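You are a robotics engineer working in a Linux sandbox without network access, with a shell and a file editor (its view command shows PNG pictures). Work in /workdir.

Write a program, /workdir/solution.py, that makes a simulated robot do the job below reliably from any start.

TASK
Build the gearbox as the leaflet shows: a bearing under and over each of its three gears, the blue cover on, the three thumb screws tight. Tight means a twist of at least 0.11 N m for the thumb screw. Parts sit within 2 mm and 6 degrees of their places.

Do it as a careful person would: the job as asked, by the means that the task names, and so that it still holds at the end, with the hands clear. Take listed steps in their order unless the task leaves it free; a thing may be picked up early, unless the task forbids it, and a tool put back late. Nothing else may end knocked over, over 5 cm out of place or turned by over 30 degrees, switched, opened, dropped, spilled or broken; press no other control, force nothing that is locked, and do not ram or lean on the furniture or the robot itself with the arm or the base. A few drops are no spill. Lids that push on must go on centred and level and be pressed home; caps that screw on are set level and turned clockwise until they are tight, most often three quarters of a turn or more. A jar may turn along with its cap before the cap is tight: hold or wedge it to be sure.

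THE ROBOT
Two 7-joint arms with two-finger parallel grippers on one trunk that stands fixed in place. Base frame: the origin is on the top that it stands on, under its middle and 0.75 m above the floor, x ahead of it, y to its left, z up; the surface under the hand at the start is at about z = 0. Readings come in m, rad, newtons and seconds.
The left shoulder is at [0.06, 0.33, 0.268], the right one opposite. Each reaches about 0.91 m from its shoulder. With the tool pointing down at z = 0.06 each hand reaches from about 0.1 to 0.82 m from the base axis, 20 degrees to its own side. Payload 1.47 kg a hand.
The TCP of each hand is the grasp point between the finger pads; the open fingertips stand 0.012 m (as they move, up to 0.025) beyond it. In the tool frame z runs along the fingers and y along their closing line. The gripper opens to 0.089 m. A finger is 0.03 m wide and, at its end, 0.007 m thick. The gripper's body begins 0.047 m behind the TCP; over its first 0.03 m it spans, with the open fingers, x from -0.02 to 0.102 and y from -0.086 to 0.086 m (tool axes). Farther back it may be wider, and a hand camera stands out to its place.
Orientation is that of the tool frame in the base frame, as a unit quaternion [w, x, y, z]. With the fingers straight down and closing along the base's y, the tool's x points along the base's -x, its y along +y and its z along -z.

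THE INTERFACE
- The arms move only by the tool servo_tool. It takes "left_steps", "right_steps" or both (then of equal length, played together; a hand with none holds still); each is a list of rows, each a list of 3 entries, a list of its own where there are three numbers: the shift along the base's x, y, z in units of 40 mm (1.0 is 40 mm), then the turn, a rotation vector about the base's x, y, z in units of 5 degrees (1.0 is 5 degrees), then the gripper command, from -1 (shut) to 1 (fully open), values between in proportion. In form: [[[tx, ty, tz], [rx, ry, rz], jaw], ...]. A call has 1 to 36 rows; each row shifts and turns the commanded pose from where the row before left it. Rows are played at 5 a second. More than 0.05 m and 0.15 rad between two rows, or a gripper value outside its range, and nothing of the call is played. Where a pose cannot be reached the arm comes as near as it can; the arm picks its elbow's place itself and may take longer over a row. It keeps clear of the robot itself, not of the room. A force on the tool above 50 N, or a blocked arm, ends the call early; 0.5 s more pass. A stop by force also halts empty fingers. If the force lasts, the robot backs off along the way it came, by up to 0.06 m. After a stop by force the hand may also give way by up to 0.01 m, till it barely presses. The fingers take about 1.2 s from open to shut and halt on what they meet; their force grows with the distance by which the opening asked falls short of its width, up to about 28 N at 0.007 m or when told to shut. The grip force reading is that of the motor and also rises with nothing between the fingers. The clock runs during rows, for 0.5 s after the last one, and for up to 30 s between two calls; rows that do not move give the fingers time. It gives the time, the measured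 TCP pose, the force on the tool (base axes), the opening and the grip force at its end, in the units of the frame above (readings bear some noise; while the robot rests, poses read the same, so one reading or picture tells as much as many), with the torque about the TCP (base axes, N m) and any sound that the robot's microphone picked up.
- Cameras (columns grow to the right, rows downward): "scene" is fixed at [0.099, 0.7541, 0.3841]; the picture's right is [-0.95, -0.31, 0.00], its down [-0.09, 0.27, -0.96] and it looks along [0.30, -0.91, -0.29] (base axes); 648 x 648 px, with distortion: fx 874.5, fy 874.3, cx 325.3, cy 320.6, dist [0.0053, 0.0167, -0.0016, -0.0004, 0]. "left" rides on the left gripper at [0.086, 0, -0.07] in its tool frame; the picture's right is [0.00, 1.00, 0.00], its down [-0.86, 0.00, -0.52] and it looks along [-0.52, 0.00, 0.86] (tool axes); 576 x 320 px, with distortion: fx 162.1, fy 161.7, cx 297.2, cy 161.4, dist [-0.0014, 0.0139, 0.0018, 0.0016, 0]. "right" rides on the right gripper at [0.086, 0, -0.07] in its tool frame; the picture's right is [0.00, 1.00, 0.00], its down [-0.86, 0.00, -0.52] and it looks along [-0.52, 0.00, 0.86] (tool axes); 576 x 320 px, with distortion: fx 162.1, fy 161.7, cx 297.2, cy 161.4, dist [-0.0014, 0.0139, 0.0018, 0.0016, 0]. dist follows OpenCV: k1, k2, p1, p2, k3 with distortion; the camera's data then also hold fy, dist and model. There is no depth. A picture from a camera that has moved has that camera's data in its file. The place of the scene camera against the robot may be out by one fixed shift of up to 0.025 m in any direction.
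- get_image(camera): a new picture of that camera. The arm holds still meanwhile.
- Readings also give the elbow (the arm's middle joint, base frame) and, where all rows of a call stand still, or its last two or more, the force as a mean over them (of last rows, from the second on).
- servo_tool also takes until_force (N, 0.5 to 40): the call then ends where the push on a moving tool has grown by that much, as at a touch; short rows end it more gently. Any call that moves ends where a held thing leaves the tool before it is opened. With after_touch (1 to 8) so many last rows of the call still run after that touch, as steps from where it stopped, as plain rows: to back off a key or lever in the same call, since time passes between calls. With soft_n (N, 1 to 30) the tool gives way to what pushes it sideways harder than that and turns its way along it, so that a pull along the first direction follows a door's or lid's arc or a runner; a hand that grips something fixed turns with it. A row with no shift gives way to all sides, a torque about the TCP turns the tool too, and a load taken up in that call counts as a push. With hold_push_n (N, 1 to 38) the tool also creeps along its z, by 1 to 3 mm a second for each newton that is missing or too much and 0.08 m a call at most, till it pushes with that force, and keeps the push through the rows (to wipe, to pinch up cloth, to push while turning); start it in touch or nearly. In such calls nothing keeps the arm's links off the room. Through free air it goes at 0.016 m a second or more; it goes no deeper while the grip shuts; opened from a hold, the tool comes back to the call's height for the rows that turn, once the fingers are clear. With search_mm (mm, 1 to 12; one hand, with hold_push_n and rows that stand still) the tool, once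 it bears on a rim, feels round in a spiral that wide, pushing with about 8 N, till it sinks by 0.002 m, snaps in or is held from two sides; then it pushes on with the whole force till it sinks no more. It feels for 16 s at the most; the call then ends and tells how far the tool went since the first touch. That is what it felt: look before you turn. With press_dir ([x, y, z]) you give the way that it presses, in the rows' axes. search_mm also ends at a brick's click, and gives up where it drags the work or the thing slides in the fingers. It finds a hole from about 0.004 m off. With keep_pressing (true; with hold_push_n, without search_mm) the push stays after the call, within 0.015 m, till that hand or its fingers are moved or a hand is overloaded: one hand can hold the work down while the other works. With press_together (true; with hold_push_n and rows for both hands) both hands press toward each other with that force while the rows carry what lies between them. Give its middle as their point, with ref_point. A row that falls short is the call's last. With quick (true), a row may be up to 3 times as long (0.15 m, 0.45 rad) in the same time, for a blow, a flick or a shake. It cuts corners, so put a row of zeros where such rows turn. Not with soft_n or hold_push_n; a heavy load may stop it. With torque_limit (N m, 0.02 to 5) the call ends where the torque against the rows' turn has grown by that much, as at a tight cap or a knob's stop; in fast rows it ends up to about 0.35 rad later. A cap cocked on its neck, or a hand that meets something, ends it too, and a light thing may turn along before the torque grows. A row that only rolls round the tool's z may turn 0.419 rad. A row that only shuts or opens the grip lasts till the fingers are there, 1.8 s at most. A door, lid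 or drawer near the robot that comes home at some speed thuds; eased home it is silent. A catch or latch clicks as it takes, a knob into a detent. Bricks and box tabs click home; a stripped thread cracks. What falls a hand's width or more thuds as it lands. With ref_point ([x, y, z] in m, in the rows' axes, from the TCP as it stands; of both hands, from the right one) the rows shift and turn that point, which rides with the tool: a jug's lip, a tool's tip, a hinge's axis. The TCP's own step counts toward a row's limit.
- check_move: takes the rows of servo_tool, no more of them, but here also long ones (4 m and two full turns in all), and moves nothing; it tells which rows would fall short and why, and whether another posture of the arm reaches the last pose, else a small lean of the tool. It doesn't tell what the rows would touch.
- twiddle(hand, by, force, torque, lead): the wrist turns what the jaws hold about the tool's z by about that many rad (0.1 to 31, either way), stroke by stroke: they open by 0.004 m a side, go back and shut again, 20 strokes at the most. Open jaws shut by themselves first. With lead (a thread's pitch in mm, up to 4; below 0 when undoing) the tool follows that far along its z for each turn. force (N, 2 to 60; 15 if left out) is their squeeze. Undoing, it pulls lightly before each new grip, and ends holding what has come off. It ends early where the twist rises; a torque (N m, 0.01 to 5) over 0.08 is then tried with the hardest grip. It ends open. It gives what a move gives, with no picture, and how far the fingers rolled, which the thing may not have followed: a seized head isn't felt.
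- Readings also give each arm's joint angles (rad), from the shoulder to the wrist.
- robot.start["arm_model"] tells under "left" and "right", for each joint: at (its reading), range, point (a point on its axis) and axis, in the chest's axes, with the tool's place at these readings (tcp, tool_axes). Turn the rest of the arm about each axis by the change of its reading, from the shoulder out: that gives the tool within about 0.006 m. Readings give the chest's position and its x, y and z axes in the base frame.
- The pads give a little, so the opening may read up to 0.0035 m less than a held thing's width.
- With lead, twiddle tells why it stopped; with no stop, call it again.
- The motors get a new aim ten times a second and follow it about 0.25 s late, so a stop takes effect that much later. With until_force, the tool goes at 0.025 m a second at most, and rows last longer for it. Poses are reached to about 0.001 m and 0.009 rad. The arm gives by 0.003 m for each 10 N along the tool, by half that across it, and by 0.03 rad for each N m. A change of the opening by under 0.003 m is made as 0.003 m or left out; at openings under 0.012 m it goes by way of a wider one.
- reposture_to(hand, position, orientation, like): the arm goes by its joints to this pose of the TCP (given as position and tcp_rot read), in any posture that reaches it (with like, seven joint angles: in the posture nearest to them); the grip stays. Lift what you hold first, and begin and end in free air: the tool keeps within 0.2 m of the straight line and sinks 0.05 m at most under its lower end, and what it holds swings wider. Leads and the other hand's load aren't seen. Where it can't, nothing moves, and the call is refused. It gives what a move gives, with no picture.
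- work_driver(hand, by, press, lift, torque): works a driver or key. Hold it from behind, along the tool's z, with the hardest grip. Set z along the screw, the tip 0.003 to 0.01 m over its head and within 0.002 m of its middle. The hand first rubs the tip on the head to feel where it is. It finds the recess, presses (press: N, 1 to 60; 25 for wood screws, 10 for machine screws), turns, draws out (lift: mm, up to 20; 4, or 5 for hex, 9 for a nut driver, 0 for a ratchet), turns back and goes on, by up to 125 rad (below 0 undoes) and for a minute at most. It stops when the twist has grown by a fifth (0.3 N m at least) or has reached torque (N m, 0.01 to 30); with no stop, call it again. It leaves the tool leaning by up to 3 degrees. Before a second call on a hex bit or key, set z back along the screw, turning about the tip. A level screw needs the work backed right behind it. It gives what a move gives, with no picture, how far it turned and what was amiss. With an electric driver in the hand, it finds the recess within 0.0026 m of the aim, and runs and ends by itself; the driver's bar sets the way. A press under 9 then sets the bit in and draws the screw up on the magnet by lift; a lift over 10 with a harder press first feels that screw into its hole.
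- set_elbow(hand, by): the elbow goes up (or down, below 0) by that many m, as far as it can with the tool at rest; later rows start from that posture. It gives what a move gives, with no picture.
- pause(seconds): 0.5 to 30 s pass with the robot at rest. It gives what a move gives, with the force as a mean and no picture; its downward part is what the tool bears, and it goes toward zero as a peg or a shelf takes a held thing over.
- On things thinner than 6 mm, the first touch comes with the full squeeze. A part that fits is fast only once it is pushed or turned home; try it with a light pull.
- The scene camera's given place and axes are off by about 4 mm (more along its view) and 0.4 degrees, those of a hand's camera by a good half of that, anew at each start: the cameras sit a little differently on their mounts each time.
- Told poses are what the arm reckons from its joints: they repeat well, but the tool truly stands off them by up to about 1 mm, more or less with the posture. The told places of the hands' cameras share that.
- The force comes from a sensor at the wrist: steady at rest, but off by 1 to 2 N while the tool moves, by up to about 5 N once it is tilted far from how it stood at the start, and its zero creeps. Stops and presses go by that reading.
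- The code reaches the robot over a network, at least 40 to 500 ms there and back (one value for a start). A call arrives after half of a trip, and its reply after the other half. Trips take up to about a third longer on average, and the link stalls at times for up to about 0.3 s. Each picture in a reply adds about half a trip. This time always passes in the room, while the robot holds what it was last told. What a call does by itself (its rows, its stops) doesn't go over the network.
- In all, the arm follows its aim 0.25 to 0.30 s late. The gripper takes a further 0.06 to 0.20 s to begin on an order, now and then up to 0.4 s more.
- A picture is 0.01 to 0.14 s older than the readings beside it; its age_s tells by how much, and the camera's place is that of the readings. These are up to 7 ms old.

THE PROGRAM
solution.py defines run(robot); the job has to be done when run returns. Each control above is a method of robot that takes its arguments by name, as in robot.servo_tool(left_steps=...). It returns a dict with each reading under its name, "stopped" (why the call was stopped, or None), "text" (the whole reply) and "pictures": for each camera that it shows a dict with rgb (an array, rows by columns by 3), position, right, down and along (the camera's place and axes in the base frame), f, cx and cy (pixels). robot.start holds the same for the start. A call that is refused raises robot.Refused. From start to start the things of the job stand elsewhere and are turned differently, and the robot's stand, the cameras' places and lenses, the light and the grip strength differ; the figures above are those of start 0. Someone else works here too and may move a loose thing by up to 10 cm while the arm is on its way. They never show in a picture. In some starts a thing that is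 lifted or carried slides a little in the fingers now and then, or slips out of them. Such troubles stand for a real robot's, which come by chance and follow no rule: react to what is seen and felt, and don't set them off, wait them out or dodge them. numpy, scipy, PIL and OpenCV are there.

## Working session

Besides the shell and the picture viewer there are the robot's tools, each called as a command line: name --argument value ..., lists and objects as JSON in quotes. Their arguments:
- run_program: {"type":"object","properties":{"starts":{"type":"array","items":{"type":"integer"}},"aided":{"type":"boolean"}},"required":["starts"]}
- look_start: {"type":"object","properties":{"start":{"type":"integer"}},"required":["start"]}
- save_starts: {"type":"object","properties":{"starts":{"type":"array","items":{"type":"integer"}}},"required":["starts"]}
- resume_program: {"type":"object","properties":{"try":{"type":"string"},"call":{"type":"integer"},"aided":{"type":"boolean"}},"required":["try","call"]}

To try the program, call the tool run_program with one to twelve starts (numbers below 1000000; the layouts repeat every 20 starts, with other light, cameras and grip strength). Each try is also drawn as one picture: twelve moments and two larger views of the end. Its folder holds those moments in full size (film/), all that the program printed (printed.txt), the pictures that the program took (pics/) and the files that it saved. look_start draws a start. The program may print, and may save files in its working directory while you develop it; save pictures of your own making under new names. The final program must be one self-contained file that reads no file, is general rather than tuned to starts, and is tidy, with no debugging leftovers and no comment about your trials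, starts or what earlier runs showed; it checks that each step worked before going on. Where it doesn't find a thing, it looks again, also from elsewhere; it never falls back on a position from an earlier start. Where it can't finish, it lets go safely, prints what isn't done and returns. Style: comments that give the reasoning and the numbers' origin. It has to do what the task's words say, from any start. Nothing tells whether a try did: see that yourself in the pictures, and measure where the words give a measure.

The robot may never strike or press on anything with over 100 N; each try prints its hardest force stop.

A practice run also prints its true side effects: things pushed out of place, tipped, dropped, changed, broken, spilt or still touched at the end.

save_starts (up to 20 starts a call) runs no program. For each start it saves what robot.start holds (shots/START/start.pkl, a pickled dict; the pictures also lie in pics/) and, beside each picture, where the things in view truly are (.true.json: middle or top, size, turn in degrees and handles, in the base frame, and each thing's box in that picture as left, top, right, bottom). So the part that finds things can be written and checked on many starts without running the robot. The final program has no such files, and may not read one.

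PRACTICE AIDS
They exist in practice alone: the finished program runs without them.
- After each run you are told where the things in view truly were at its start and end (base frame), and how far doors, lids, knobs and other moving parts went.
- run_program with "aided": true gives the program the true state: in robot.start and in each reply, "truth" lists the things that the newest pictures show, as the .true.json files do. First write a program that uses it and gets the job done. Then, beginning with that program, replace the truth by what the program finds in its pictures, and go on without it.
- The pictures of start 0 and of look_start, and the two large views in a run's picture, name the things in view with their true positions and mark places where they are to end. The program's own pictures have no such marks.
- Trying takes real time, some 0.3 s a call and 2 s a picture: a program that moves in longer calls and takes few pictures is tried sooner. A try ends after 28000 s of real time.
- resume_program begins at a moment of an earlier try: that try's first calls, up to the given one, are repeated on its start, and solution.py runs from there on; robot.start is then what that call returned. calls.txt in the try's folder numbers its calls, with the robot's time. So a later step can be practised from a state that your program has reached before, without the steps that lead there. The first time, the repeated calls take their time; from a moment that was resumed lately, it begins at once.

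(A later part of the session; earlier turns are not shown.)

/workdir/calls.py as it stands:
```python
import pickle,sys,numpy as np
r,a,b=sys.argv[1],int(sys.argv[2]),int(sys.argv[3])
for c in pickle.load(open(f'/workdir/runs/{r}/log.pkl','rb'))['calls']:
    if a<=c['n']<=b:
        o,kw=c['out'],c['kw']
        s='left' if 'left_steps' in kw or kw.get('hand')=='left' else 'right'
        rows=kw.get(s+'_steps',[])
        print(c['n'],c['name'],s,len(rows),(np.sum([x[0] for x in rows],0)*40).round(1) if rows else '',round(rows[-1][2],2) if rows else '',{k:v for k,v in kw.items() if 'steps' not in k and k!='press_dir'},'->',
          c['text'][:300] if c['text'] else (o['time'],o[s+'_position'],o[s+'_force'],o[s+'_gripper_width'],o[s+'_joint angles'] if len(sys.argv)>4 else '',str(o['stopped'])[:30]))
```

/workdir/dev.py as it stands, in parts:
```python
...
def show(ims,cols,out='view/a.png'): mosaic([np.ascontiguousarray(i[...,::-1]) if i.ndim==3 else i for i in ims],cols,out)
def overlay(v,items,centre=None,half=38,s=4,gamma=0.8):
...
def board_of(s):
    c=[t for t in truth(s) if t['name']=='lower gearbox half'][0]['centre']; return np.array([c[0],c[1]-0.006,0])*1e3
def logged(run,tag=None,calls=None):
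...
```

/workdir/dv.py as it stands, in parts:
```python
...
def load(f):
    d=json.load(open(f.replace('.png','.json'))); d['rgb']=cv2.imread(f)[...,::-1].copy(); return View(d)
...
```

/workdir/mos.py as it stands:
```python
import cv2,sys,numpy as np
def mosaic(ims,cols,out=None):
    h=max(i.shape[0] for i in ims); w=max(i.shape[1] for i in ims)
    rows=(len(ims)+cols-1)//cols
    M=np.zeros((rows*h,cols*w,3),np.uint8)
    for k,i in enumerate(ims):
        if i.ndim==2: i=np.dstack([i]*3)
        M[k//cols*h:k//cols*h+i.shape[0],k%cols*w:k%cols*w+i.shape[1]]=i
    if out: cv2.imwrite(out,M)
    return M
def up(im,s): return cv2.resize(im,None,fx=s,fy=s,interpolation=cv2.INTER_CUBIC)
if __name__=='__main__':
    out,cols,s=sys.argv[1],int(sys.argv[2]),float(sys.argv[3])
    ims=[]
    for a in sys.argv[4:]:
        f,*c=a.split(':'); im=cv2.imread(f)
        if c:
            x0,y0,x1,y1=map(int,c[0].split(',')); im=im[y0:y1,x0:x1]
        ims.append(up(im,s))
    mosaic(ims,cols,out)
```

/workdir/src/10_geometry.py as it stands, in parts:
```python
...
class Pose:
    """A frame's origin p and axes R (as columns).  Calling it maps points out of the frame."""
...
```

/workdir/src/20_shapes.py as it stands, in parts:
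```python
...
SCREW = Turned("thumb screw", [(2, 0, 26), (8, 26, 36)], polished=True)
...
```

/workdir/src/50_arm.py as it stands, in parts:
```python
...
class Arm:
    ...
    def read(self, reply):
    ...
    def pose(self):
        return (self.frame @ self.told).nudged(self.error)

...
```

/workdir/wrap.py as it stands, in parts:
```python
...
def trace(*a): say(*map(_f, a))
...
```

```bash
cd /workdir && cat > /tmp/tr.py <<'E'
import sys,pickle,numpy as np
np.set_printoptions(suppress=True,precision=1,linewidth=200)
exec(open('/workdir/dev.py').read())
run=sys.argv[1]; s=int(run.split('start')[1]); B=board_of(s)
L=pickle.load(open(f'runs/{run}/log.pkl','rb'))['truth']
for c in map(int,sys.argv[2:]):
    k=min(L,key=lambda n:abs(n-c)); T=L[k]
    T=T if isinstance(T,list) else T['things']
    print('call',k)
    for t in T:
        if 'centre' in t:
            p=np.array(t['centre'])*1e3-B
            if np.linalg.norm(p[:2])<110 and not t['name'].startswith(('parts','peg','sleeve')): print('   ',t['name'],p.round(1),{k:v for k,v in t.items() if k not in('name','centre','box','size')})
E
python3 /tmp/tr.py 021_start11 550 573 678 842 881 1092 1214 1259 1280; sed -n 174,190p runs/021_start11/trace.txt | cut -c1-200;  sed -n 268,281p runs/021_start11/trace.txt | cut -c1-200
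```

```text
call 550
    large bearing [ 0. 28. 23.] {'yaw': -89.0, 'tilt': 0, 'foot_top_z': [0.019, 0.026]}
    small bearing [  0. -10.  23.] {'yaw': -76.0, 'tilt': 0, 'foot_top_z': [0.019, 0.026]}
    small bearing [  1. -34.  23.] {'yaw': -75.0, 'tilt': 0, 'foot_top_z': [0.019, 0.026]}
    small bearing [  1. -11.  40.] {'yaw': -76.0, 'tilt': 0, 'foot_top_z': [0.036, 0.043]}
    differential gear [ 1. 28. 36.] {'yaw': -131.0, 'tilt': 0, 'foot_top_z': [0.02, 0.053]}
    idler shaft [  1. -11.  31.] {'yaw': -42.0, 'tilt': 3, 'foot_top_z': [0.019, 0.043]}
    idler gear [  1. -11.  31.] {'yaw': -21.0, 'tilt': 0, 'foot_top_z': [0.026, 0.036]}
    top shaft [  1. -34.  42.] {'yaw': 116.0, 'tilt': 0, 'foot_top_z': [0.02, 0.064]}
    lower gearbox half [ 0.  7. 23.] {'yaw': -90.0, 'tilt': 0, 'foot_top_z': [0.016, 0.029]}
    gearbox parts board [ 0.  0. 15.] {'yaw': -90.0, 'tilt': 0, 'foot_top_z': [0.0, 0.03]}
call 573
    large bearing [ 0. 28. 23.] {'yaw': -89.0, 'tilt': 0, 'foot_top_z': [0.019, 0.026]}
    small bearing [  1. -11.  23.] {'yaw': -77.0, 'tilt': 0, 'foot_top_z': [0.019, 0.026]}
    small bearing [  1. -34.  23.] {'yaw': -75.0, 'tilt': 0, 'foot_top_z': [0.019, 0.026]}
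    small bearing [  2. -11.  40.] {'yaw': -83.0, 'tilt': 0, 'foot_top_z': [0.036, 0.043]}
    differential gear [ 1. 28. 36.] {'yaw': -131.0, 'tilt': 0, 'foot_top_z': [0.02, 0.053]}
    idler shaft [  1. -11.  31.] {'yaw': -45.0, 'tilt': 3, 'foot_top_z': [0.019, 0.044]}
    idler gear [  1. -11.  31.] {'yaw': -22.0, 'tilt': 0, 'foot_top_z': [0.026, 0.036]}
    top shaft [  1. -34.  42.] {'yaw': 116.0, 'tilt': 0, 'foot_top_z': [0.02, 0.064]}
    lower gearbox half [ 0.  7. 23.] {'yaw': -90.0, 'tilt': 0, 'foot_top_z': [0.016, 0.029]}
    gearbox parts board [ 0.  0. 15.] {'yaw': -90.0, 'tilt': 0, 'foot_top_z': [0.0, 0.03]}
call 678
    large bearing [ 0. 29. 23.] {'yaw': -89.0, 'tilt': 0, 'foot_top_z': [0.019, 0.026]}
    small bearing [  2. -10.  27.] {'yaw': -79.0, 'tilt': 36, 'foot_top_z': [0.019, 0.036]}
    small bearing [  1. -35.  23.] {'yaw': -75.0, 'tilt': 0, 'foot_top_z': [0.019, 0.026]}
    small bearing [13. -8. 40.] {'yaw': -92.0, 'tilt': 37, 'foot_top_z': [0.03, 0.05]}
    differential gear [ 1. 29. 36.] {'yaw': -131.0, 'tilt': 0, 'foot_top_z': [0.02, 0.053]}
    idler shaft [ 7. -9. 33.] {'yaw': -57.0, 'tilt': 42, 'foot_top_z': [0.02, 0.046]}
    idler gear [ 8. -9. 33.] {'yaw': -37.0, 'tilt': 37, 'foot_top_z': [0.018, 0.049]}
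    top shaft [  1. -35.  42.] {'yaw': 116.0, 'tilt': 0, 'foot_top_z': [0.02, 0.064]}
    lower gearbox half [ 0.  7. 23.] {'yaw': -90.0, 'tilt': 0, 'foot_top_z': [0.016, 0.029]}
    gearbox parts board [ 0.  0. 15.] {'yaw': -90.0, 'tilt': 0, 'foot_top_z': [0.0, 0.03]}
call 842
    large bearing [ 0. 29. 23.] {'yaw': -89.0, 'tilt': 0, 'foot_top_z': [0.019, 0.026]}
    small bearing [ -1. -11.  25.] {'yaw': -52.0, 'tilt': 16, 'foot_top_z': [0.018, 0.031]}
    small bearing [  1. -35.  23.] {'yaw': -75.0, 'tilt': 0, 'foot_top_z': [0.019, 0.026]}
    small bearing [ 80. -19.  20.] {'yaw': -105.0, 'tilt': 0, 'foot_top_z': [0.016, 0.023]}
    differential gear [ 1. 29. 36.] {'yaw': -127.0, 'tilt': 0, 'foot_top_z': [0.02, 0.053]}
    idler shaft [  1. -11.  32.] {'yaw': -30.0, 'tilt': 18, 'foot_top_z': [0.018, 0.045]}
    idler gear [  2. -10.  33.] {'yaw': 3.0, 'tilt': 16, 'foot_top_z': [0.024, 0.042]}
    top shaft [  1. -35.  42.] {'yaw': 116.0, 'tilt': 0, 'foot_top_z': [0.02, 0.064]}
    lower gearbox half [ 0.  7. 23.] {'yaw': -90.0, 'tilt': 0, 'foot_top_z': [0.016, 0.029]}
    gearbox parts board [ 0.  0. 15.] {'yaw': -90.0, 'tilt': 0, 'foot_top_z': [0.0, 0.03]}
call 881
    large bearing [ 0. 29. 23.] {'yaw': -89.0, 'tilt': 0, 'foot_top_z': [0.019, 0.026]}
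    small bearing [  1. -11.  23.] {'yaw': -45.0, 'tilt': 0, 'foot_top_z': [0.019, 0.026]}
    small bearing [  1. -35.  23.] {'yaw': -75.0, 'tilt': 0, 'foot_top_z': [0.019, 0.026]}
    small bearing [  1. -11.  40.] {'yaw': -89.0, 'tilt': 0, 'foot_top_z': [0.036, 0.043]}
    differential gear [ 1. 29. 36.] {'yaw': -126.0, 'tilt': 0, 'foot_top_z': [0.02, 0.053]}
    idler shaft [  1. -11.  31.] {'yaw': -9.0, 'tilt': 0, 'foot_top_z': [0.019, 0.043]}
    idler gear [  1. -11.  31.] {'yaw': 15.0, 'tilt': 0, 'foot_top_z': [0.026, 0.036]}
    top shaft [  1. -35.  42.] {'yaw': 116.0, 'tilt': 0, 'foot_top_z': [0.02, 0.064]}
    lower gearbox half [ 0.  7. 23.] {'yaw': -90.0, 'tilt': 0, 'foot_top_z': [0.016, 0.029]}
    gearbox parts board [ 0.  0. 15.] {'yaw': -90.0, 'tilt': 0, 'foot_top_z': [0.0, 0.03]}
call 1092
    large bearing [ 0. 28. 23.] {'yaw': -90.0, 'tilt': 0, 'foot_top_z': [0.019, 0.026]}
    large bearing [ 0. 28. 40.] {'yaw': -105.0, 'tilt': 0, 'foot_top_z': [0.036, 0.043]}
    small bearing [  1. -11.  23.] {'yaw': -45.0, 'tilt': 0, 'foot_top_z': [0.019, 0.026]}
    small bearing [  1. -35.  39.] {'yaw': -80.0, 'tilt': 0, 'foot_top_z': [0.036, 0.043]}
    small bearing [  1. -35.  22.] {'yaw': -75.0, 'tilt': 0, 'foot_top_z': [0.019, 0.026]}
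    small bearing [  1. -11.  40.] {'yaw': -89.0, 'tilt': 0, 'foot_top_z': [0.036, 0.043]}
    differential gear [ 0. 28. 36.] {'yaw': -126.0, 'tilt': 0, 'foot_top_z': [0.02, 0.053]}
    idler shaft [  1. -11.  31.] {'yaw': -9.0, 'tilt': 0, 'foot_top_z': [0.019, 0.043]}
    idler gear [  1. -11.  31.] {'yaw': 15.0, 'tilt': 0, 'foot_top_z': [0.026, 0.036]}
    top shaft [  1. -34.  42.] {'yaw': 116.0, 'tilt': 0, 'foot_top_z': [0.019, 0.064]}
    gearbox cover [ 0.  6. 45.] {'yaw': -89.0, 'tilt': 0, 'foot_top_z': [0.029, 0.061]}
    lower gearbox half [ 0.  7. 23.] {'yaw': -90.0, 'tilt': 0, 'foot_top_z': [0.016, 0.029]}
    gearbox parts board [ 0.  0. 15.] {'yaw': -90.0, 'tilt': 0, 'foot_top_z': [0.0, 0.03]}
call 1214
    large bearing [ 0. 28. 23.] {'yaw': -90.0, 'tilt': 0, 'foot_top_z': [0.019, 0.026]}
    large bearing [ 0. 28. 40.] {'yaw': -105.0, 'tilt': 0, 'foot_top_z': [0.036, 0.043]}
    small bearing [  1. -11.  23.] {'yaw': -45.0, 'tilt': 0, 'foot_top_z': [0.019, 0.026]}
    small bearing [  1. -35.  39.] {'yaw': -80.0, 'tilt': 0, 'foot_top_z': [0.036, 0.043]}
    small bearing [  1. -35.  22.] {'yaw': -75.0, 'tilt': 0, 'foot_top_z': [0.019, 0.026]}
    small bearing [  1. -11.  40.] {'yaw': -89.0, 'tilt': 0, 'foot_top_z': [0.036, 0.043]}
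    differential gear [ 0. 28. 36.] {'yaw': -126.0, 'tilt': 0, 'foot_top_z': [0.02, 0.053]}
    idler shaft [  1. -11.  31.] {'yaw': -9.0, 'tilt': 0, 'foot_top_z': [0.019, 0.043]}
    idler gear [  1. -11.  31.] {'yaw': 15.0, 'tilt': 0, 'foot_top_z': [0.026, 0.036]}
    top shaft [  1. -34.  42.] {'yaw': 116.0, 'tilt': 0, 'foot_top_z': [0.019, 0.064]}
    gearbox cover [ 0.  6. 45.] {'yaw': -90.0, 'tilt': 0, 'foot_top_z': [0.029, 0.061]}
    thumb screw [ 0. 66. 44.] {'yaw': 45.0, 'tilt': 0, 'foot_top_z': [0.026, 0.062]}
    lower gearbox half [ 0.  7. 23.] {'yaw': -90.0, 'tilt': 0, 'foot_top_z': [0.016, 0.029]}
    gearbox parts board [ 0.  0. 15.] {'yaw': -90.0, 'tilt': 0, 'foot_top_z': [0.0, 0.03]}
call 1259
    large bearing [-1. 28. 23.] {'yaw': -89.0, 'tilt': 0, 'foot_top_z': [0.019, 0.026]}
    large bearing [-1. 27. 40.] {'yaw': -106.0, 'tilt': 0, 'foot_top_z': [0.036, 0.043]}
    small bearing [  0. -11.  22.] {'yaw': -44.0, 'tilt': 0, 'foot_top_z': [0.019, 0.026]}
    small bearing [-12. -35.  40.] {'yaw': -92.0, 'tilt': 38, 'foot_top_z': [0.031, 0.049]}
    small bearing [ -1. -35.  27.] {'yaw': -77.0, 'tilt': 38, 'foot_top_z': [0.017, 0.037]}
    small bearing [  1. -11.  39.] {'yaw': -92.0, 'tilt': 0, 'foot_top_z': [0.036, 0.043]}
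    differential gear [-1. 28. 36.] {'yaw': -127.0, 'tilt': 0, 'foot_top_z': [0.02, 0.053]}
    idler shaft [  1. -11.  31.] {'yaw': -8.0, 'tilt': 2, 'foot_top_z': [0.019, 0.043]}
    idler gear [  1. -11.  31.] {'yaw': 15.0, 'tilt': 0, 'foot_top_z': [0.026, 0.036]}
    top shaft [-13. -35.  42.] {'yaw': 105.0, 'tilt': 38, 'foot_top_z': [0.017, 0.067]}
    gearbox cover [-8.  6. 49.] {'yaw': -108.0, 'tilt': 6, 'foot_top_z': [0.026, 0.072]}
    thumb screw [11. 63. 41.] {'yaw': 3.0, 'tilt': 6, 'foot_top_z': [0.022, 0.06]}
    thumb screw [-34. -12.  58.] {'yaw': 81.0, 'tilt': 86, 'foot_top_z': [0.047, 0.07]}
    lower gearbox half [ 0.  7. 23.] {'yaw': -89.0, 'tilt': 0, 'foot_top_z': [0.016, 0.029]}
    gearbox parts board [ 0.  0. 15.] {'yaw': -90.0, 'tilt': 0, 'foot_top_z': [0.0, 0.03]}
call 1280
    large bearing [-1. 28. 23.] {'yaw': -89.0, 'tilt': 0, 'foot_top_z': [0.019, 0.026]}
    large bearing [-1. 27. 40.] {'yaw': -106.0, 'tilt': 0, 'foot_top_z': [0.036, 0.043]}
    small bearing [  0. -11.  22.] {'yaw': -44.0, 'tilt': 0, 'foot_top_z': [0.019, 0.026]}
    small bearing [-12. -35.  40.] {'yaw': -92.0, 'tilt': 38, 'foot_top_z': [0.031, 0.049]}
    small bearing [ -1. -35.  27.] {'yaw': -77.0, 'tilt': 38, 'foot_top_z': [0.017, 0.037]}
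    small bearing [  1. -11.  39.] {'yaw': -92.0, 'tilt': 0, 'foot_top_z': [0.036, 0.043]}
    differential gear [-1. 28. 36.] {'yaw': -127.0, 'tilt': 0, 'foot_top_z': [0.02, 0.053]}
    idler shaft [  1. -11.  31.] {'yaw': -8.0, 'tilt': 2, 'foot_top_z': [0.019, 0.043]}
    idler gear [  1. -11.  31.] {'yaw': 15.0, 'tilt': 0, 'foot_top_z': [0.026, 0.036]}
    top shaft [-13. -35.  42.] {'yaw': 105.0, 'tilt': 38, 'foot_top_z': [0.017, 0.067]}
    gearbox cover [-8.  6. 49.] {'yaw': -108.0, 'tilt': 6, 'foot_top_z': [0.026, 0.072]}
    thumb screw [11. 63. 41.] {'yaw': 3.0, 'tilt': 6, 'foot_top_z': [0.022, 0.06]}
    thumb screw [-34. -12.  58.] {'yaw': 81.0, 'tilt': 86, 'foot_top_z': [0.047, 0.07]}
    lower gearbox half [ 0.  7. 23.] {'yaw': -89.0, 'tilt': 0, 'foot_top_z': [0.016, 0.029]}
    gearbox parts board [ 0.  0. 15.] {'yaw': -90.0, 'tilt': 0, 'foot_top_z': [0.0, 0.03]}
#814 t1119 gripped 18.7 [ 0.04 -0.03  0.1 ] [1.1, 1.2, 0.0]
#817 t1124 load small bearing 18.7 [0.66 0.65 0.66] [-0.19 -0.13  0.05] [ 0.14 -0.52  1.38] True
#817 t1124 housing [0.45 0.43 0.  ] 0.28 0.83 True
#821 t1129   feel start [-0.03 -0.11  9.  ] [0.8, 1.2, -0.1] 18.7
#822 t1131   feel down [0.17 0.99 8.8 ] [0.7, 1.2, 0.1] 18.7
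#823 t1132   feel (5, {}) [0.57 1.19 8.1 ] [0.1, 0.6, 5.1] 18.5
#824 t1133   feel down [-0.03  0.99  7.8 ] [0.6, 1.5, 1.0] 18.5
   #825 servo_tool: the right tool went since the first touch: [-0.0006, -0.0001, -0.0029]
#825 t1151   feel (8, {'search_mm': 3}) [-0.03  1.59  4.4 ] [0.9, 2.2, 7.0] 18.5
#826 t1152   feel down [-0.83  0.79  4.7 ] [1.3, 1.7, 1.5] 18.5
   #827 servo_tool: the right tool went since the first touch: [-0.0013, -0.0039, -0.0013]
#827 t1169   feel (8, {'search_mm': 4}) [-2.13 -2.91  3.1 ] [2.6, 1.7, 9.1] 18.5
#828 t1171   feel down [-1.43 -2.21  3.  ] [1.1, 1.1, 0.9] 18.5
#829 t1173 SETBACK the idler's upper bearing does not go in [  0.07 -10.81  79.76]
   #834 servo_tool: stopped in row 13 (right hand): the force on the tool passed its limit at 50 N (the readings are from after the stop); the commanded pose is now the measured one
   #835 servo_tool: stopped in row 1 (right hand): the force on the tool passed its limit at 50 N (the readings are from after the stop); the commanded pose is now the measured one
#845 t1196 examined small bearing [ 80.28 -19.02  19.5 ] [0. 0. 1.] 0.79 True moved 1.74 [839, 842, 845]
#1229 t1728 plan thumb screw left 3.18 0 pick [-44.   8.]/-100 place [-11. -44.]/165 26.0 16 [10.    0.   20.95]
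#1231 t1730 take thumb screw [-0.18  0.09  0.  ] 0.68 0.55 True
#1234 t1736 gripped 16.1 [ 0.21 -0.04  0.53] [1.6, -0.5, -2.0]
#1237 t1744 load thumb screw 16.1 [0.4  0.44 0.74] [ 0.28  0.38 -0.38] [-1.51  3.16  3.53] True
#1237 t1744 housing [ 0.36  0.03 29.  ] 0.64 0.8 True
#1243 t1752   feel start [-0.2   0.28 11.68] [1.1, 1.5, -2.9] 16.1
#1244 t1754   feel down [-0.31  0.48  5.08] [0.6, 1.4, -2.5] 16.1
#1245 t1756   feel (5, {}) [ 0.9  -0.11  4.58] [1.6, 3.1, 8.9] 16.1
#1246 t1757   feel down [ 0.8  -0.21  4.08] [1.6, 1.6, -2.1] 16.1
   #1247 servo_tool: the left tool went since the first touch: [-0.0001, 0.0037, -0.0147] | stopped in row 2 (left hand): it sank and bears again, or is held from two sides; the commanded pose is now 
#1247 t1768   feel (8, {'search_mm': 3}) [  0.48   3.69 -10.92] [0.5, 2.1, -1.0] 15.6
#1259 t1784 seated thumb screw [ 0.   -0.19 -0.03] -0.07
#1268 t1799 seated thumb screw [ 0.08 -0.01  0.16] -0.05
#1268 t1799 SETBACK thumb screw 2 has not stayed in its place [-39.64 -42.74  79.96]
```

```bash
cd /workdir && python3 calls.py 021_start11 1238 1252 | cut -c1-260; cat > /tmp/a.py <<'E'
exec(open('/workdir/dev.py').read())
V=logged('021_start11',calls=[1237,1253,1256,1259]); print([v.call for v in V])
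show([up(v.rgb,2) for v in V[:3]],1)
E
python3 /tmp/a.py
```

```text
1238 servo_tool left 2 [ 0.  -0.6  0. ] -1.0 {} -> (1745.7, [0.2453, -0.0493, 0.1018], [1.3, 1.2, -3.1], 0.0161, '', 'None')
1239 servo_tool left 4 [ 0.   0.  -8.7] -1.0 {'until_force': 3.0} -> (1747.2, [0.245, -0.0491, 0.0927], [1.1, 0.9, -3.3], 0.0161, '', 'None')
1240 servo_tool left 2 [ 0.2 -0.5  0.4] -1.0 {} -> (1748.4, [0.2457, -0.0501, 0.0937], [1.7, 1.4, -3.3], 0.0161, '', 'None')
1241 servo_tool left 2 [-0.5  0.5 -0.6] -1.0 {} -> (1749.5, [0.2451, -0.0489, 0.0935], [1.2, 1.6, -2.9], 0.0161, '', 'None')
1242 servo_tool left 2 [ 0.1 -0.7 -0.4] -1.0 {} -> (1750.7, [0.2453, -0.0502, 0.0923], [1.1, 1.6, -3.4], 0.0161, '', 'None')
1243 servo_tool left 2 [-0.1  0.6  0.8] -1.0 {} -> (1751.8, [0.245, -0.0493, 0.0933], [1.1, 1.5, -2.9], 0.0161, '', 'None')
1244 servo_tool left 13 [  0.    0.  -12.7] -1.0 {'until_force': 3.0} -> (1754.5, [0.2449, -0.0491, 0.0867], [0.6, 1.4, -2.5], 0.0161, '', 'stopped in row 10 (left hand):')
1245 servo_tool left 2 [0. 0. 0.] -1.0 {'hold_push_n': 5} -> (1755.7, [0.2461, -0.0497, 0.0862], [1.6, 3.1, 8.9], 0.0161, '', 'None')
1246 servo_tool left 6 [ 0.   0.  -5.6] -1.0 {'until_force': 3.0} -> (1757.4, [0.246, -0.0498, 0.0857], [1.6, 1.6, -2.1], 0.0161, '', 'stopped in row 4 (left hand): ')
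1247 servo_tool left 2 [0. 0. 0.] -1.0 {'hold_push_n': 8, 'search_mm': 3} -> (1768.4, [0.2457, -0.0459, 0.0707], [0.5, 2.1, -1.0], 0.0156, '', 'stopped in row 2 (left hand): ')
1248 servo_tool left 3 [0. 0. 0.] -0.53 {} -> (1770.0, [0.2457, -0.046, 0.0708], [0.7, 1.4, -2.9], 0.0209, '', 'None')
1249 servo_tool left 9 [ 0.   0.1 44.4] -0.53 {} -> (1772.5, [0.2463, -0.046, 0.115], [1.2, 1.5, -2.9], 0.0209, '', 'None')
1250 servo_tool left 2 [-0.  -0.  38.7] -0.53 {} -> (1773.8, [0.2463, -0.0454, 0.1536], [1.6, 1.3, -3.0], 0.0209, '', 'None')
1251 reposture_to left 0   {'hand': 'left', 'position': [0.2463, -0.0454, 0.1536], 'orientation': [0.046996263945518583, 0.9249264712681852, -0.11899054062801515, 0.3579715423935246], 'like': [1.3292177370718075, -0.1858242062306354, 0.0, 2.610405679488373, -1
1252 check_move left 7 [ 6.2 -5.4 -3.2] -0.53 {} -> every row is in reach
[1237, 1256, 1259]
```

View /workdir/view/a.png

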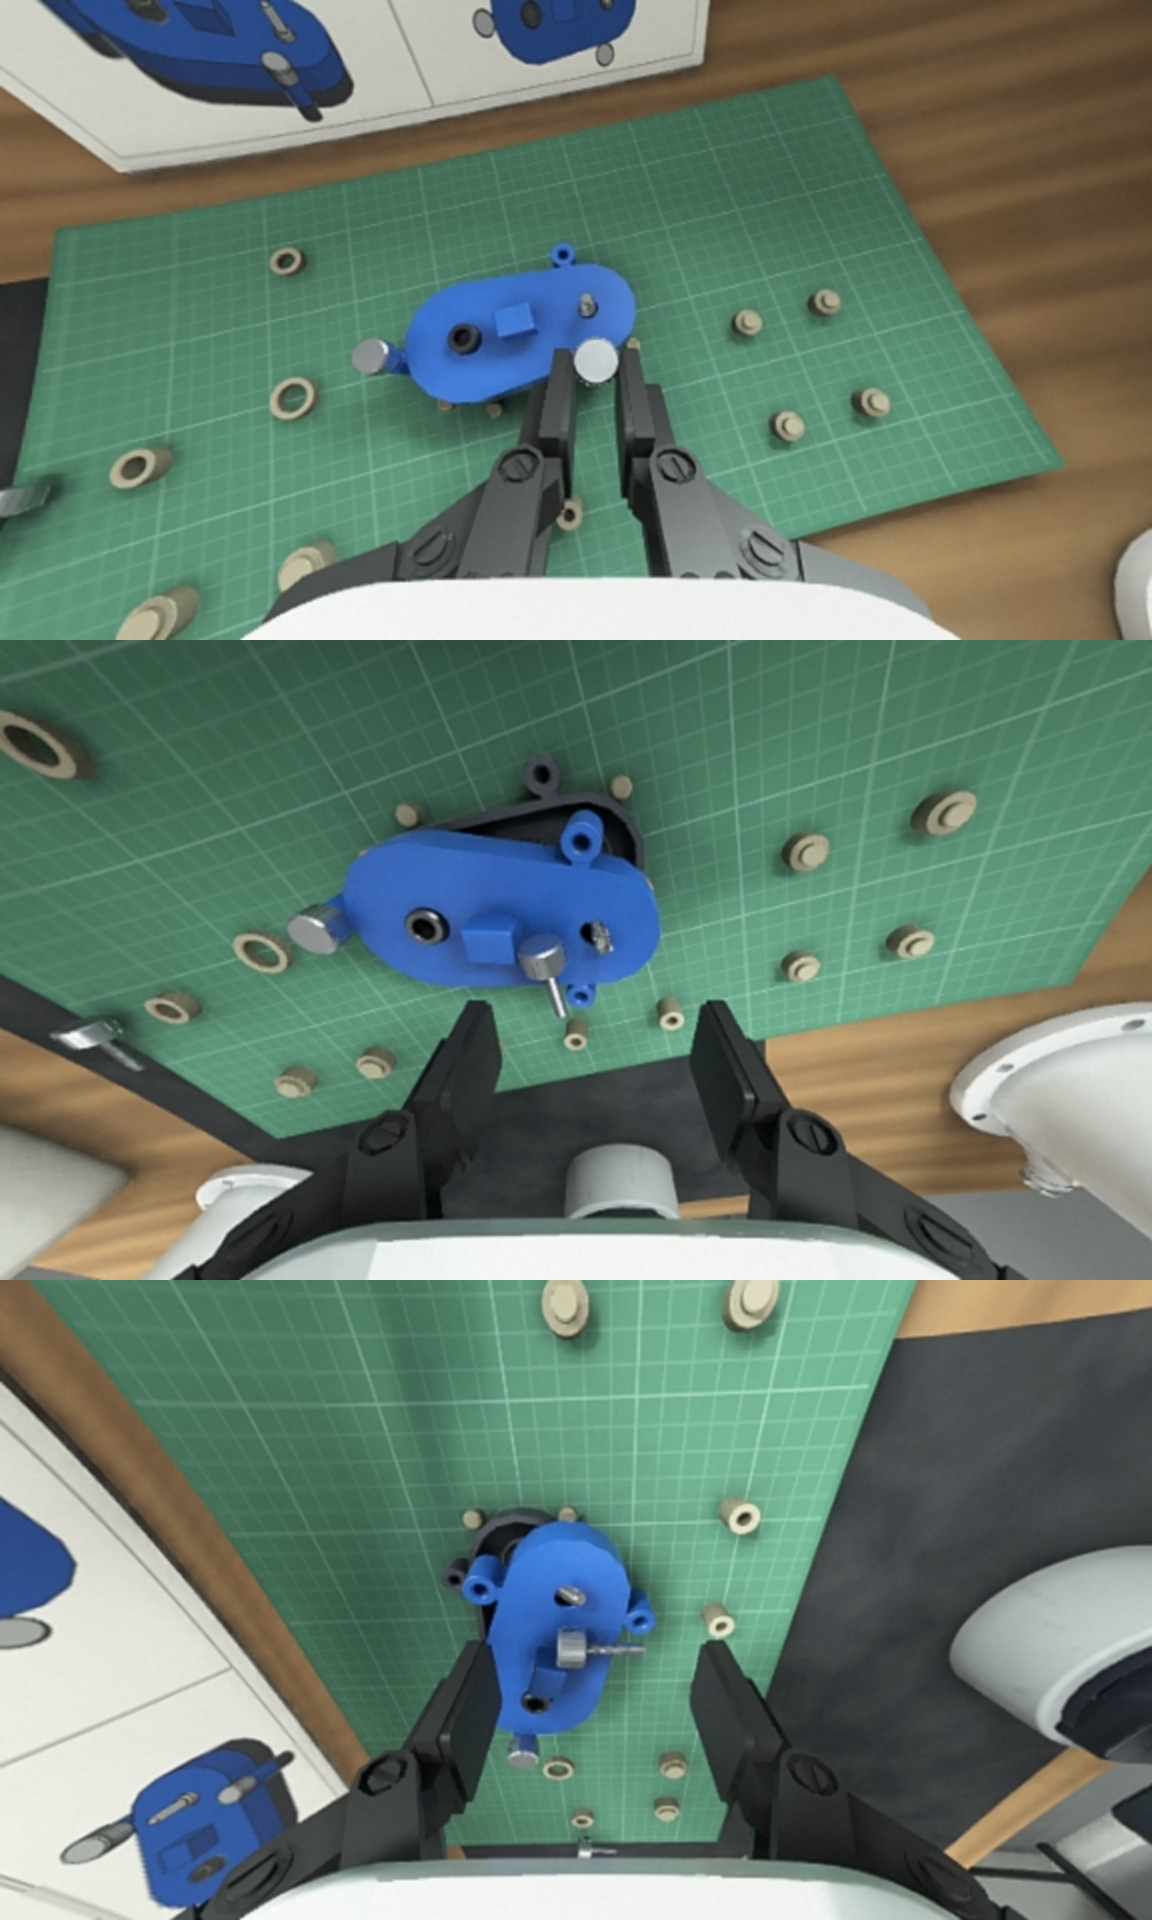

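```bash
cd /workdir && cat > /tmp/sf.py <<'E'
import glob,re,os
n=0;ok=0
for f in sorted(glob.glob('/workdir/runs/0*/trace.txt')):
    L=open(f).read().split('\n')
    for i,l in enumerate(L):
        if ' load thumb screw' in l:
            seq=[]
            for m in L[i+1:i+25]:
                if 'feel' in m or 'seated' in m or 'SETBACK' in m: seq.append(re.sub(r'^#\d+ t\d+ +','',m))
                if 'seated' in m or 'SETBACK' in m: break
            n+=1
            if len(seq)<=3 and 'seated' in (seq or [''])[-1] and float(seq[-1].split()[-1])>0.35: ok+=1; print('   ok',f.split('/')[-2],l[l.index('load')+17:][:110], '|', seq[1][10:32] if len(seq)>1 else ''); continue
            print(f.split('/')[-2],l); print('      '+'\n      '.join(s[:110] for s in seq))
print(n,ok)
E
python3 /tmp/sf.py | cut -c1-190
```

```text
   ok 012_start0 15.6 [0.44 0.44 0.43] [ 0.08  0.18 -0.2 ] [-0.93  1.41 -0.66] True | [ 0.4   0.18 -0.91] [-
   ok 012_start1 15.6 [0.61 0.61 0.64] [-0.04  0.06 -0.02] [-0.87  1.24  0.77] True | [-0.42  0.04 -1.35] [0
   ok 012_start2 15.6 [0.71 0.72 0.73] [ 0.05  0.26 -0.09] [-1.37  2.09 -0.27] True | [-0.81 -0.5  -0.71] [-
   ok 012_start3 15.6 [0.55 0.53 0.38] [-0.26 -0.16  0.04] [ 1.1  -0.38  1.44] True | [-0.75  0.02 -0.41] [-
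   ok 017_start0 16.0 [0.6  0.59 0.54] [-0.18  0.22 -0.44] [-1.52  1.83 -1.57] True | [-0.07 -0.18 -0.38] [0
   ok 017_start0 15.6 [0.53 0.59 0.57] [-0.19 -0.38 -1.51] [ 0.24 -0.93 -3.65] True | [ 0.4   0.34 -0.17] [0
   ok 017_start0 16.0 [0.46 0.44 0.49] [ 0.1   0.15 -0.08] [ 0.35  0.67 -2.22] True | [-0.05  0.4  -1.64] [0
   ok 017_start5 15.9 [0.56 0.61 0.61] [-0.34 -0.2  -0.03] [-0.6   0.05 -0.1 ] True | [ 0.07 -0.46 -0.91] [-
   ok 017_start5 15.7 [0.44 0.45 0.45] [ 0.11  0.25 -0.59] [-0.65  1.2  -1.63] True | [-0.24  0.36  0.81] [-
017_start8 #469 t830 load thumb screw 15.6 [0.4  0.39 0.57] [-0.33 -0.18  0.21] [ -1.09   0.4  -10.56] True
      feel start [ 0.73 -0.27 27.66] [0.3, -0.6, 0.3] 15.6
      feel down [ 0.73 -0.37 27.66] [0.4, -0.6, 0.4] 15.6
      feel {'hold_push_n': 5} [ 1.63 -0.17 24.06] [0.4, -0.8, 0.6] 15.6
      feel down [ 1.53 -0.17 11.66] [0.0, -0.7, 1.1] 15.6
      feel {'hold_push_n': 8, 'search_mm': 3} [0.63 0.23 3.56] [-0.2, -0.2, 1.5] 15.6
      feel down [0.43 0.63 3.56] [0.3, -0.2, 1.7] 15.6
      feel {'hold_push_n': 8, 'search_mm': 4} [ 2.53 -1.37 -5.64] [-0.5, 0.6, 0.5] 15.6
   ok 017_start8 15.6 [0.63 0.68 0.63] [ 0.38  0.38 -0.07] [ 1.94 -0.4   1.59] True | [ 0.33  0.4  -1.44] [0
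   ok 017_start8 15.6 [0.63 0.62 0.64] [-0.43 -0.3   0.06] [ 0.18 -0.12 -3.45] True | [-0.49 -0.05 -0.22] [0
   ok 017_start9 15.5 [0.42 0.43 0.43] [ 0.13  0.18 -0.26] [-0.44  0.97 -1.03] True | [-0.04  0.1  -1.57] [0
   ok 017_start9 15.5 [0.38 0.42 0.42] [ 0.35  0.45 -0.12] [-1.49  2.8   1.36] True | [ 0.84 -0.57 -1.35] [0
   ok 017_start9 15.5 [0.43 0.47 0.49] [-0.22 -0.06 -0.1 ] [-0.56  0.03 -1.62] True | [-0.08 -0.04 -1.92] [-
   ok 018_start5 15.7 [0.61 0.64 0.65] [-0.23 -0.06 -0.07] [-1.27  1.08  0.16] True | [-0.38 -0.18 -0.47] [0
   ok 018_start5 15.7 [0.45 0.45 0.45] [ 0.09  0.2  -0.57] [-0.46  0.91 -1.51] True | [ 0.07 -0.19 -0.68] [-
   ok 018_start6 15.6 [0.43 0.44 0.42] [ 0.22  0.3  -0.41] [-0.61  1.45 -1.19] True | [-0.17  0.06  0.09] [0
   ok 018_start6 15.6 [0.4  0.41 0.41] [ 0.05  0.27 -0.35] [-1.5   2.52 -1.82] True | [-0.11  0.34 -0.07] [2
   ok 018_start6 15.6 [0.56 0.6  0.61] [-0.21 -0.08 -0.11] [-0.3   0.84 -2.67] True | [ 0.09 -0.33  0.12] [1
   ok 020_start1 15.6 [0.59 0.67 0.68] [ 0.39  0.38 -0.22] [-0.54  1.67  1.01] True | [-0.26 -0.48 -2.21] [-
   ok 020_start1 16.0 [0.56 0.6  0.6 ] [-0.34 -0.19 -0.08] [-0.93 -0.19  0.93] True | [ 0.43 -0.35 -0.04] [-
   ok 020_start1 16.0 [0.7  0.78 0.77] [-0.76 -0.64 -0.7 ] [-0.97 -0.44 -2.09] True | [ 0.15 -0.56 -1.9 ] [0
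   ok 020_start16 15.6 [0.4  0.35 0.44] [-0.16 -0.1  -0.02] [-2.05  2.92 -2.44] True | [-0.31  0.02 -0.9 ] [0
   ok 020_start16 15.6 [0.68 0.74 0.74] [0.28 0.26 0.15] [0.15 0.39 0.16] True | [-0.   -0.47 -0.94] [-
   ok 020_start16 15.6 [0.74 0.72 0.8 ] [-0.39 -0.14 -0.12] [-1.27  1.2  -3.68] True | [ 0.39  0.19 -1.38] [0
   ok 020_start2 15.6 [0.72 0.74 0.8 ] [ 0.06  0.17 -0.25] [-0.55  0.2  -3.98] True | [-0.47  0.15 -0.51] [0
   ok 020_start2 15.6 [0.39 0.4  0.43] [ 0.17  0.41 -1.05] [-1.26  2.06 -1.98] True | [ 0.22  0.35 -1.26] [0
   ok 020_start2 16.0 [0.47 0.49 0.57] [-0.32 -0.07  0.32] [-1.24  1.84 -2.82] True | [ 0.21  0.   -1.66] [0
   ok 020_start5 15.7 [0.6 0.6 0.6] [-0.03  0.04 -0.01] [-0.58  0.57 -0.16] True | [-0.73 -0.32 -1.01] [0
   ok 020_start5 15.7 [0.46 0.46 0.46] [ 0.13  0.22 -0.49] [-0.56  1.12 -1.28] True | [-0.12  0.26 -0.18] [-
   ok 020_start5 15.9 [0.75 0.76 0.77] [-0.19 -0.1  -0.15] [-0.61  0.14 -0.86] True | [ 0.31  0.28 -1.42] [-
   ok 020_start7 16.1 [0.43 0.71 0.7 ] [-1.06 -0.82 -0.13] [-0.15 -1.97 -0.46] True | [ 0.31 -0.42 -1.13] [0
   ok 020_start7 16.1 [0.42 0.69 0.7 ] [-0.66 -0.14 -0.26] [-2.23  1.42 -0.29] True | [ 0.21 -0.04 -1.82] [0
   ok 020_start7 16.1 [0.58 0.7  0.7 ] [-0.74 -0.54 -0.13] [-0.72 -0.62 -0.4 ] True | [-0.3   0.43 -0.26] [0
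   ok 021_start10 15.5 [0.14 0.17 0.31] [-0.18 -0.06 -0.04] [ 0.03 -0.65 -3.3 ] True | [ 0.51  0.02 -1.42] [-
   ok 021_start10 15.5 [0.59 0.6  0.6 ] [-0.17 -0.09  0.02] [-0.16 -0.15 -0.31] True | [-0.02  0.18 -1.6 ] [-
   ok 021_start10 15.5 [0.55 0.57 0.61] [-0.52 -0.32  0.04] [-0.23  0.5  -2.88] True | [ 0.22 -0.23 -0.36] [-
   ok 021_start11 15.6 [0.44 0.37 0.48] [-0.15 -0.11  0.2 ] [-1.68  2.7  -2.19] True | [-0.47  0.37 -0.56] [1
021_start11 #1237 t1744 load thumb screw 16.1 [0.4  0.44 0.74] [ 0.28  0.38 -0.38] [-1.51  3.16  3.53] True
      feel start [-0.2   0.28 11.68] [1.1, 1.5, -2.9] 16.1
      feel down [-0.31  0.48  5.08] [0.6, 1.4, -2.5] 16.1
      feel (5, {}) [ 0.9  -0.11  4.58] [1.6, 3.1, 8.9] 16.1
      feel down [ 0.8  -0.21  4.08] [1.6, 1.6, -2.1] 16.1
      feel (8, {'search_mm': 3}) [  0.48   3.69 -10.92] [0.5, 2.1, -1.0] 15.6
      seated thumb screw [ 0.   -0.19 -0.03] -0.07
021_start11 #1635 t2250 load thumb screw 16.1 [0.73 0.72 0.73] [-0.54 -0.27 -0.  ] [-0.82  0.03  0.46] True
      feel start [ 0.16 -0.02 11.79] [-0.4, 2.4, 4.6] 15.6
      feel down [-0.34 -0.32 11.39] [0.4, 2.0, 2.4] 15.6
      feel (5, {}) [ 0.36 -0.22 11.59] [-0.3, 2.4, 4.1] 15.6
      feel down [ 0.26 -0.12 11.69] [0.7, 2.2, 2.0] 15.6
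      feel (8, {'search_mm': 3}) [-7.14  1.69  3.49] [-0.3, 1.5, 2.3] 15.6
      feel down [-7.44  1.99  2.99] [0.7, 2.0, 1.9] 15.6
      feel (8, {'search_mm': 4}) [-21.84  -0.01 -14.71] [0.5, 2.1, 3.3] 15.6
      seated thumb screw [ 0.01 -0.41  0.33] -0.03
021_start11 #1749 t2445 load thumb screw 15.6 [0.65 0.63 0.67] [-0.06 -0.12  0.35] [ 0.82 -1.2  -0.19] True
      feel start [-0.18 -0.06 11.65] [1.6, 2.0, 1.1] 15.6
      feel down [ 0.12  0.14 10.65] [1.4, 1.8, 1.3] 15.6
      feel (5, {}) [ 0.02 -0.06  8.95] [1.0, 1.2, 2.4] 15.6
      feel down [ 0.12 -0.26  8.15] [1.2, 1.5, 1.4] 15.6
      feel (8, {'search_mm': 3}) [-4.48 -8.06 -0.15] [1.6, 1.6, 8.9] 15.6
      seated thumb screw [-0.03  0.32 -0.04] -0.01
021_start11 #1871 t2650 load thumb screw 16.1 [0.14 0.26 0.39] [ 0.72  0.36 -0.77] [ 1.19 -0.02 -3.31] True
      feel start [ 0.15 -0.12 11.74] [1.2, 1.4, 0.2] 16.1
      feel down [ 0.15  0.08 -1.46] [1.3, 1.6, 1.1] 16.1
      seated thumb screw [ 0.06  0.37 -0.18] 0.18
021_start11 #2065 t2944 load thumb screw 16.1 [0.6  0.59 0.66] [ 0.4   0.28 -0.35] [-0.24  1.17 -2.37] True
      feel start [-0.06  0.25 11.45] [1.5, 1.9, 1.5] 16.1
      feel down [ 0.74 -0.65 -0.65] [1.8, 1.4, 1.6] 16.1
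      seated thumb screw [-0.24 -0.09  0.26] 0.05
   ok 021_start12 15.5 [0.4  0.41 0.51] [-0.11 -0.01 -0.09] [ 0.04  0.06 -3.55] True | [-0.28 -0.11 -0.83] [1
   ok 021_start12 16.0 [0.75 0.74 0.75] [-0.39 -0.07  0.31] [-1.05  0.89  0.59] True | [ 0.39  0.65 -0.15] [-
   ok 021_start12 16.0 [0.2  0.2  0.33] [ 0.03  0.13 -0.45] [ 0.14  0.18 -4.94] True | [-0.14 -0.2  -1.65] [-
   ok 021_start14 15.6 [0.57 0.56 0.6 ] [0.16 0.11 0.06] [-0.49 -0.3   0.43] True | [-0.17  0.62 -1.52] [-
   ok 021_start14 15.6 [0.53 0.57 0.59] [-0.22 -0.07 -0.04] [-1.   -0.01  4.42] True | [ 0.44  0.13 -0.97] [-
   ok 021_start14 15.6 [0.77 0.79 0.81] [-0.22 -0.08 -0.1 ] [-1.17  0.63 -1.76] True | [ 0.12  0.25 -0.21] [-
50 44
```

```bash
cd /workdir && cat > /tmp/a.py <<'E'
exec(open('/workdir/dev.py').read())
ims=[]
for run in ['021_start11','020_start16','020_start2','020_start7','021_start12','021_start10']:
    N=[n for n in pickle.load(open(f'runs/{run}/log.pkl','rb'))['notes'] if n['k']=='load' and n['shape']=='thumb screw'][:3]
    V={v.call:v for v in logged(run,calls=[n['call'] for n in N])}
    for n in N:
        v=V[n['call']]; pose=Pose(*n['tool'])@Pose(*n['load'])
        im=overlay(v,[(SCREW,pose)],pose(Z*28),half=26,s=6); cv2.putText(im,'%s %d'%(run,n['call']),(3,14),0,0.45,(255,255,0)); ims.append(im)
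show(ims,6)
E
python3 /tmp/a.py
```

```text
(no output)
```

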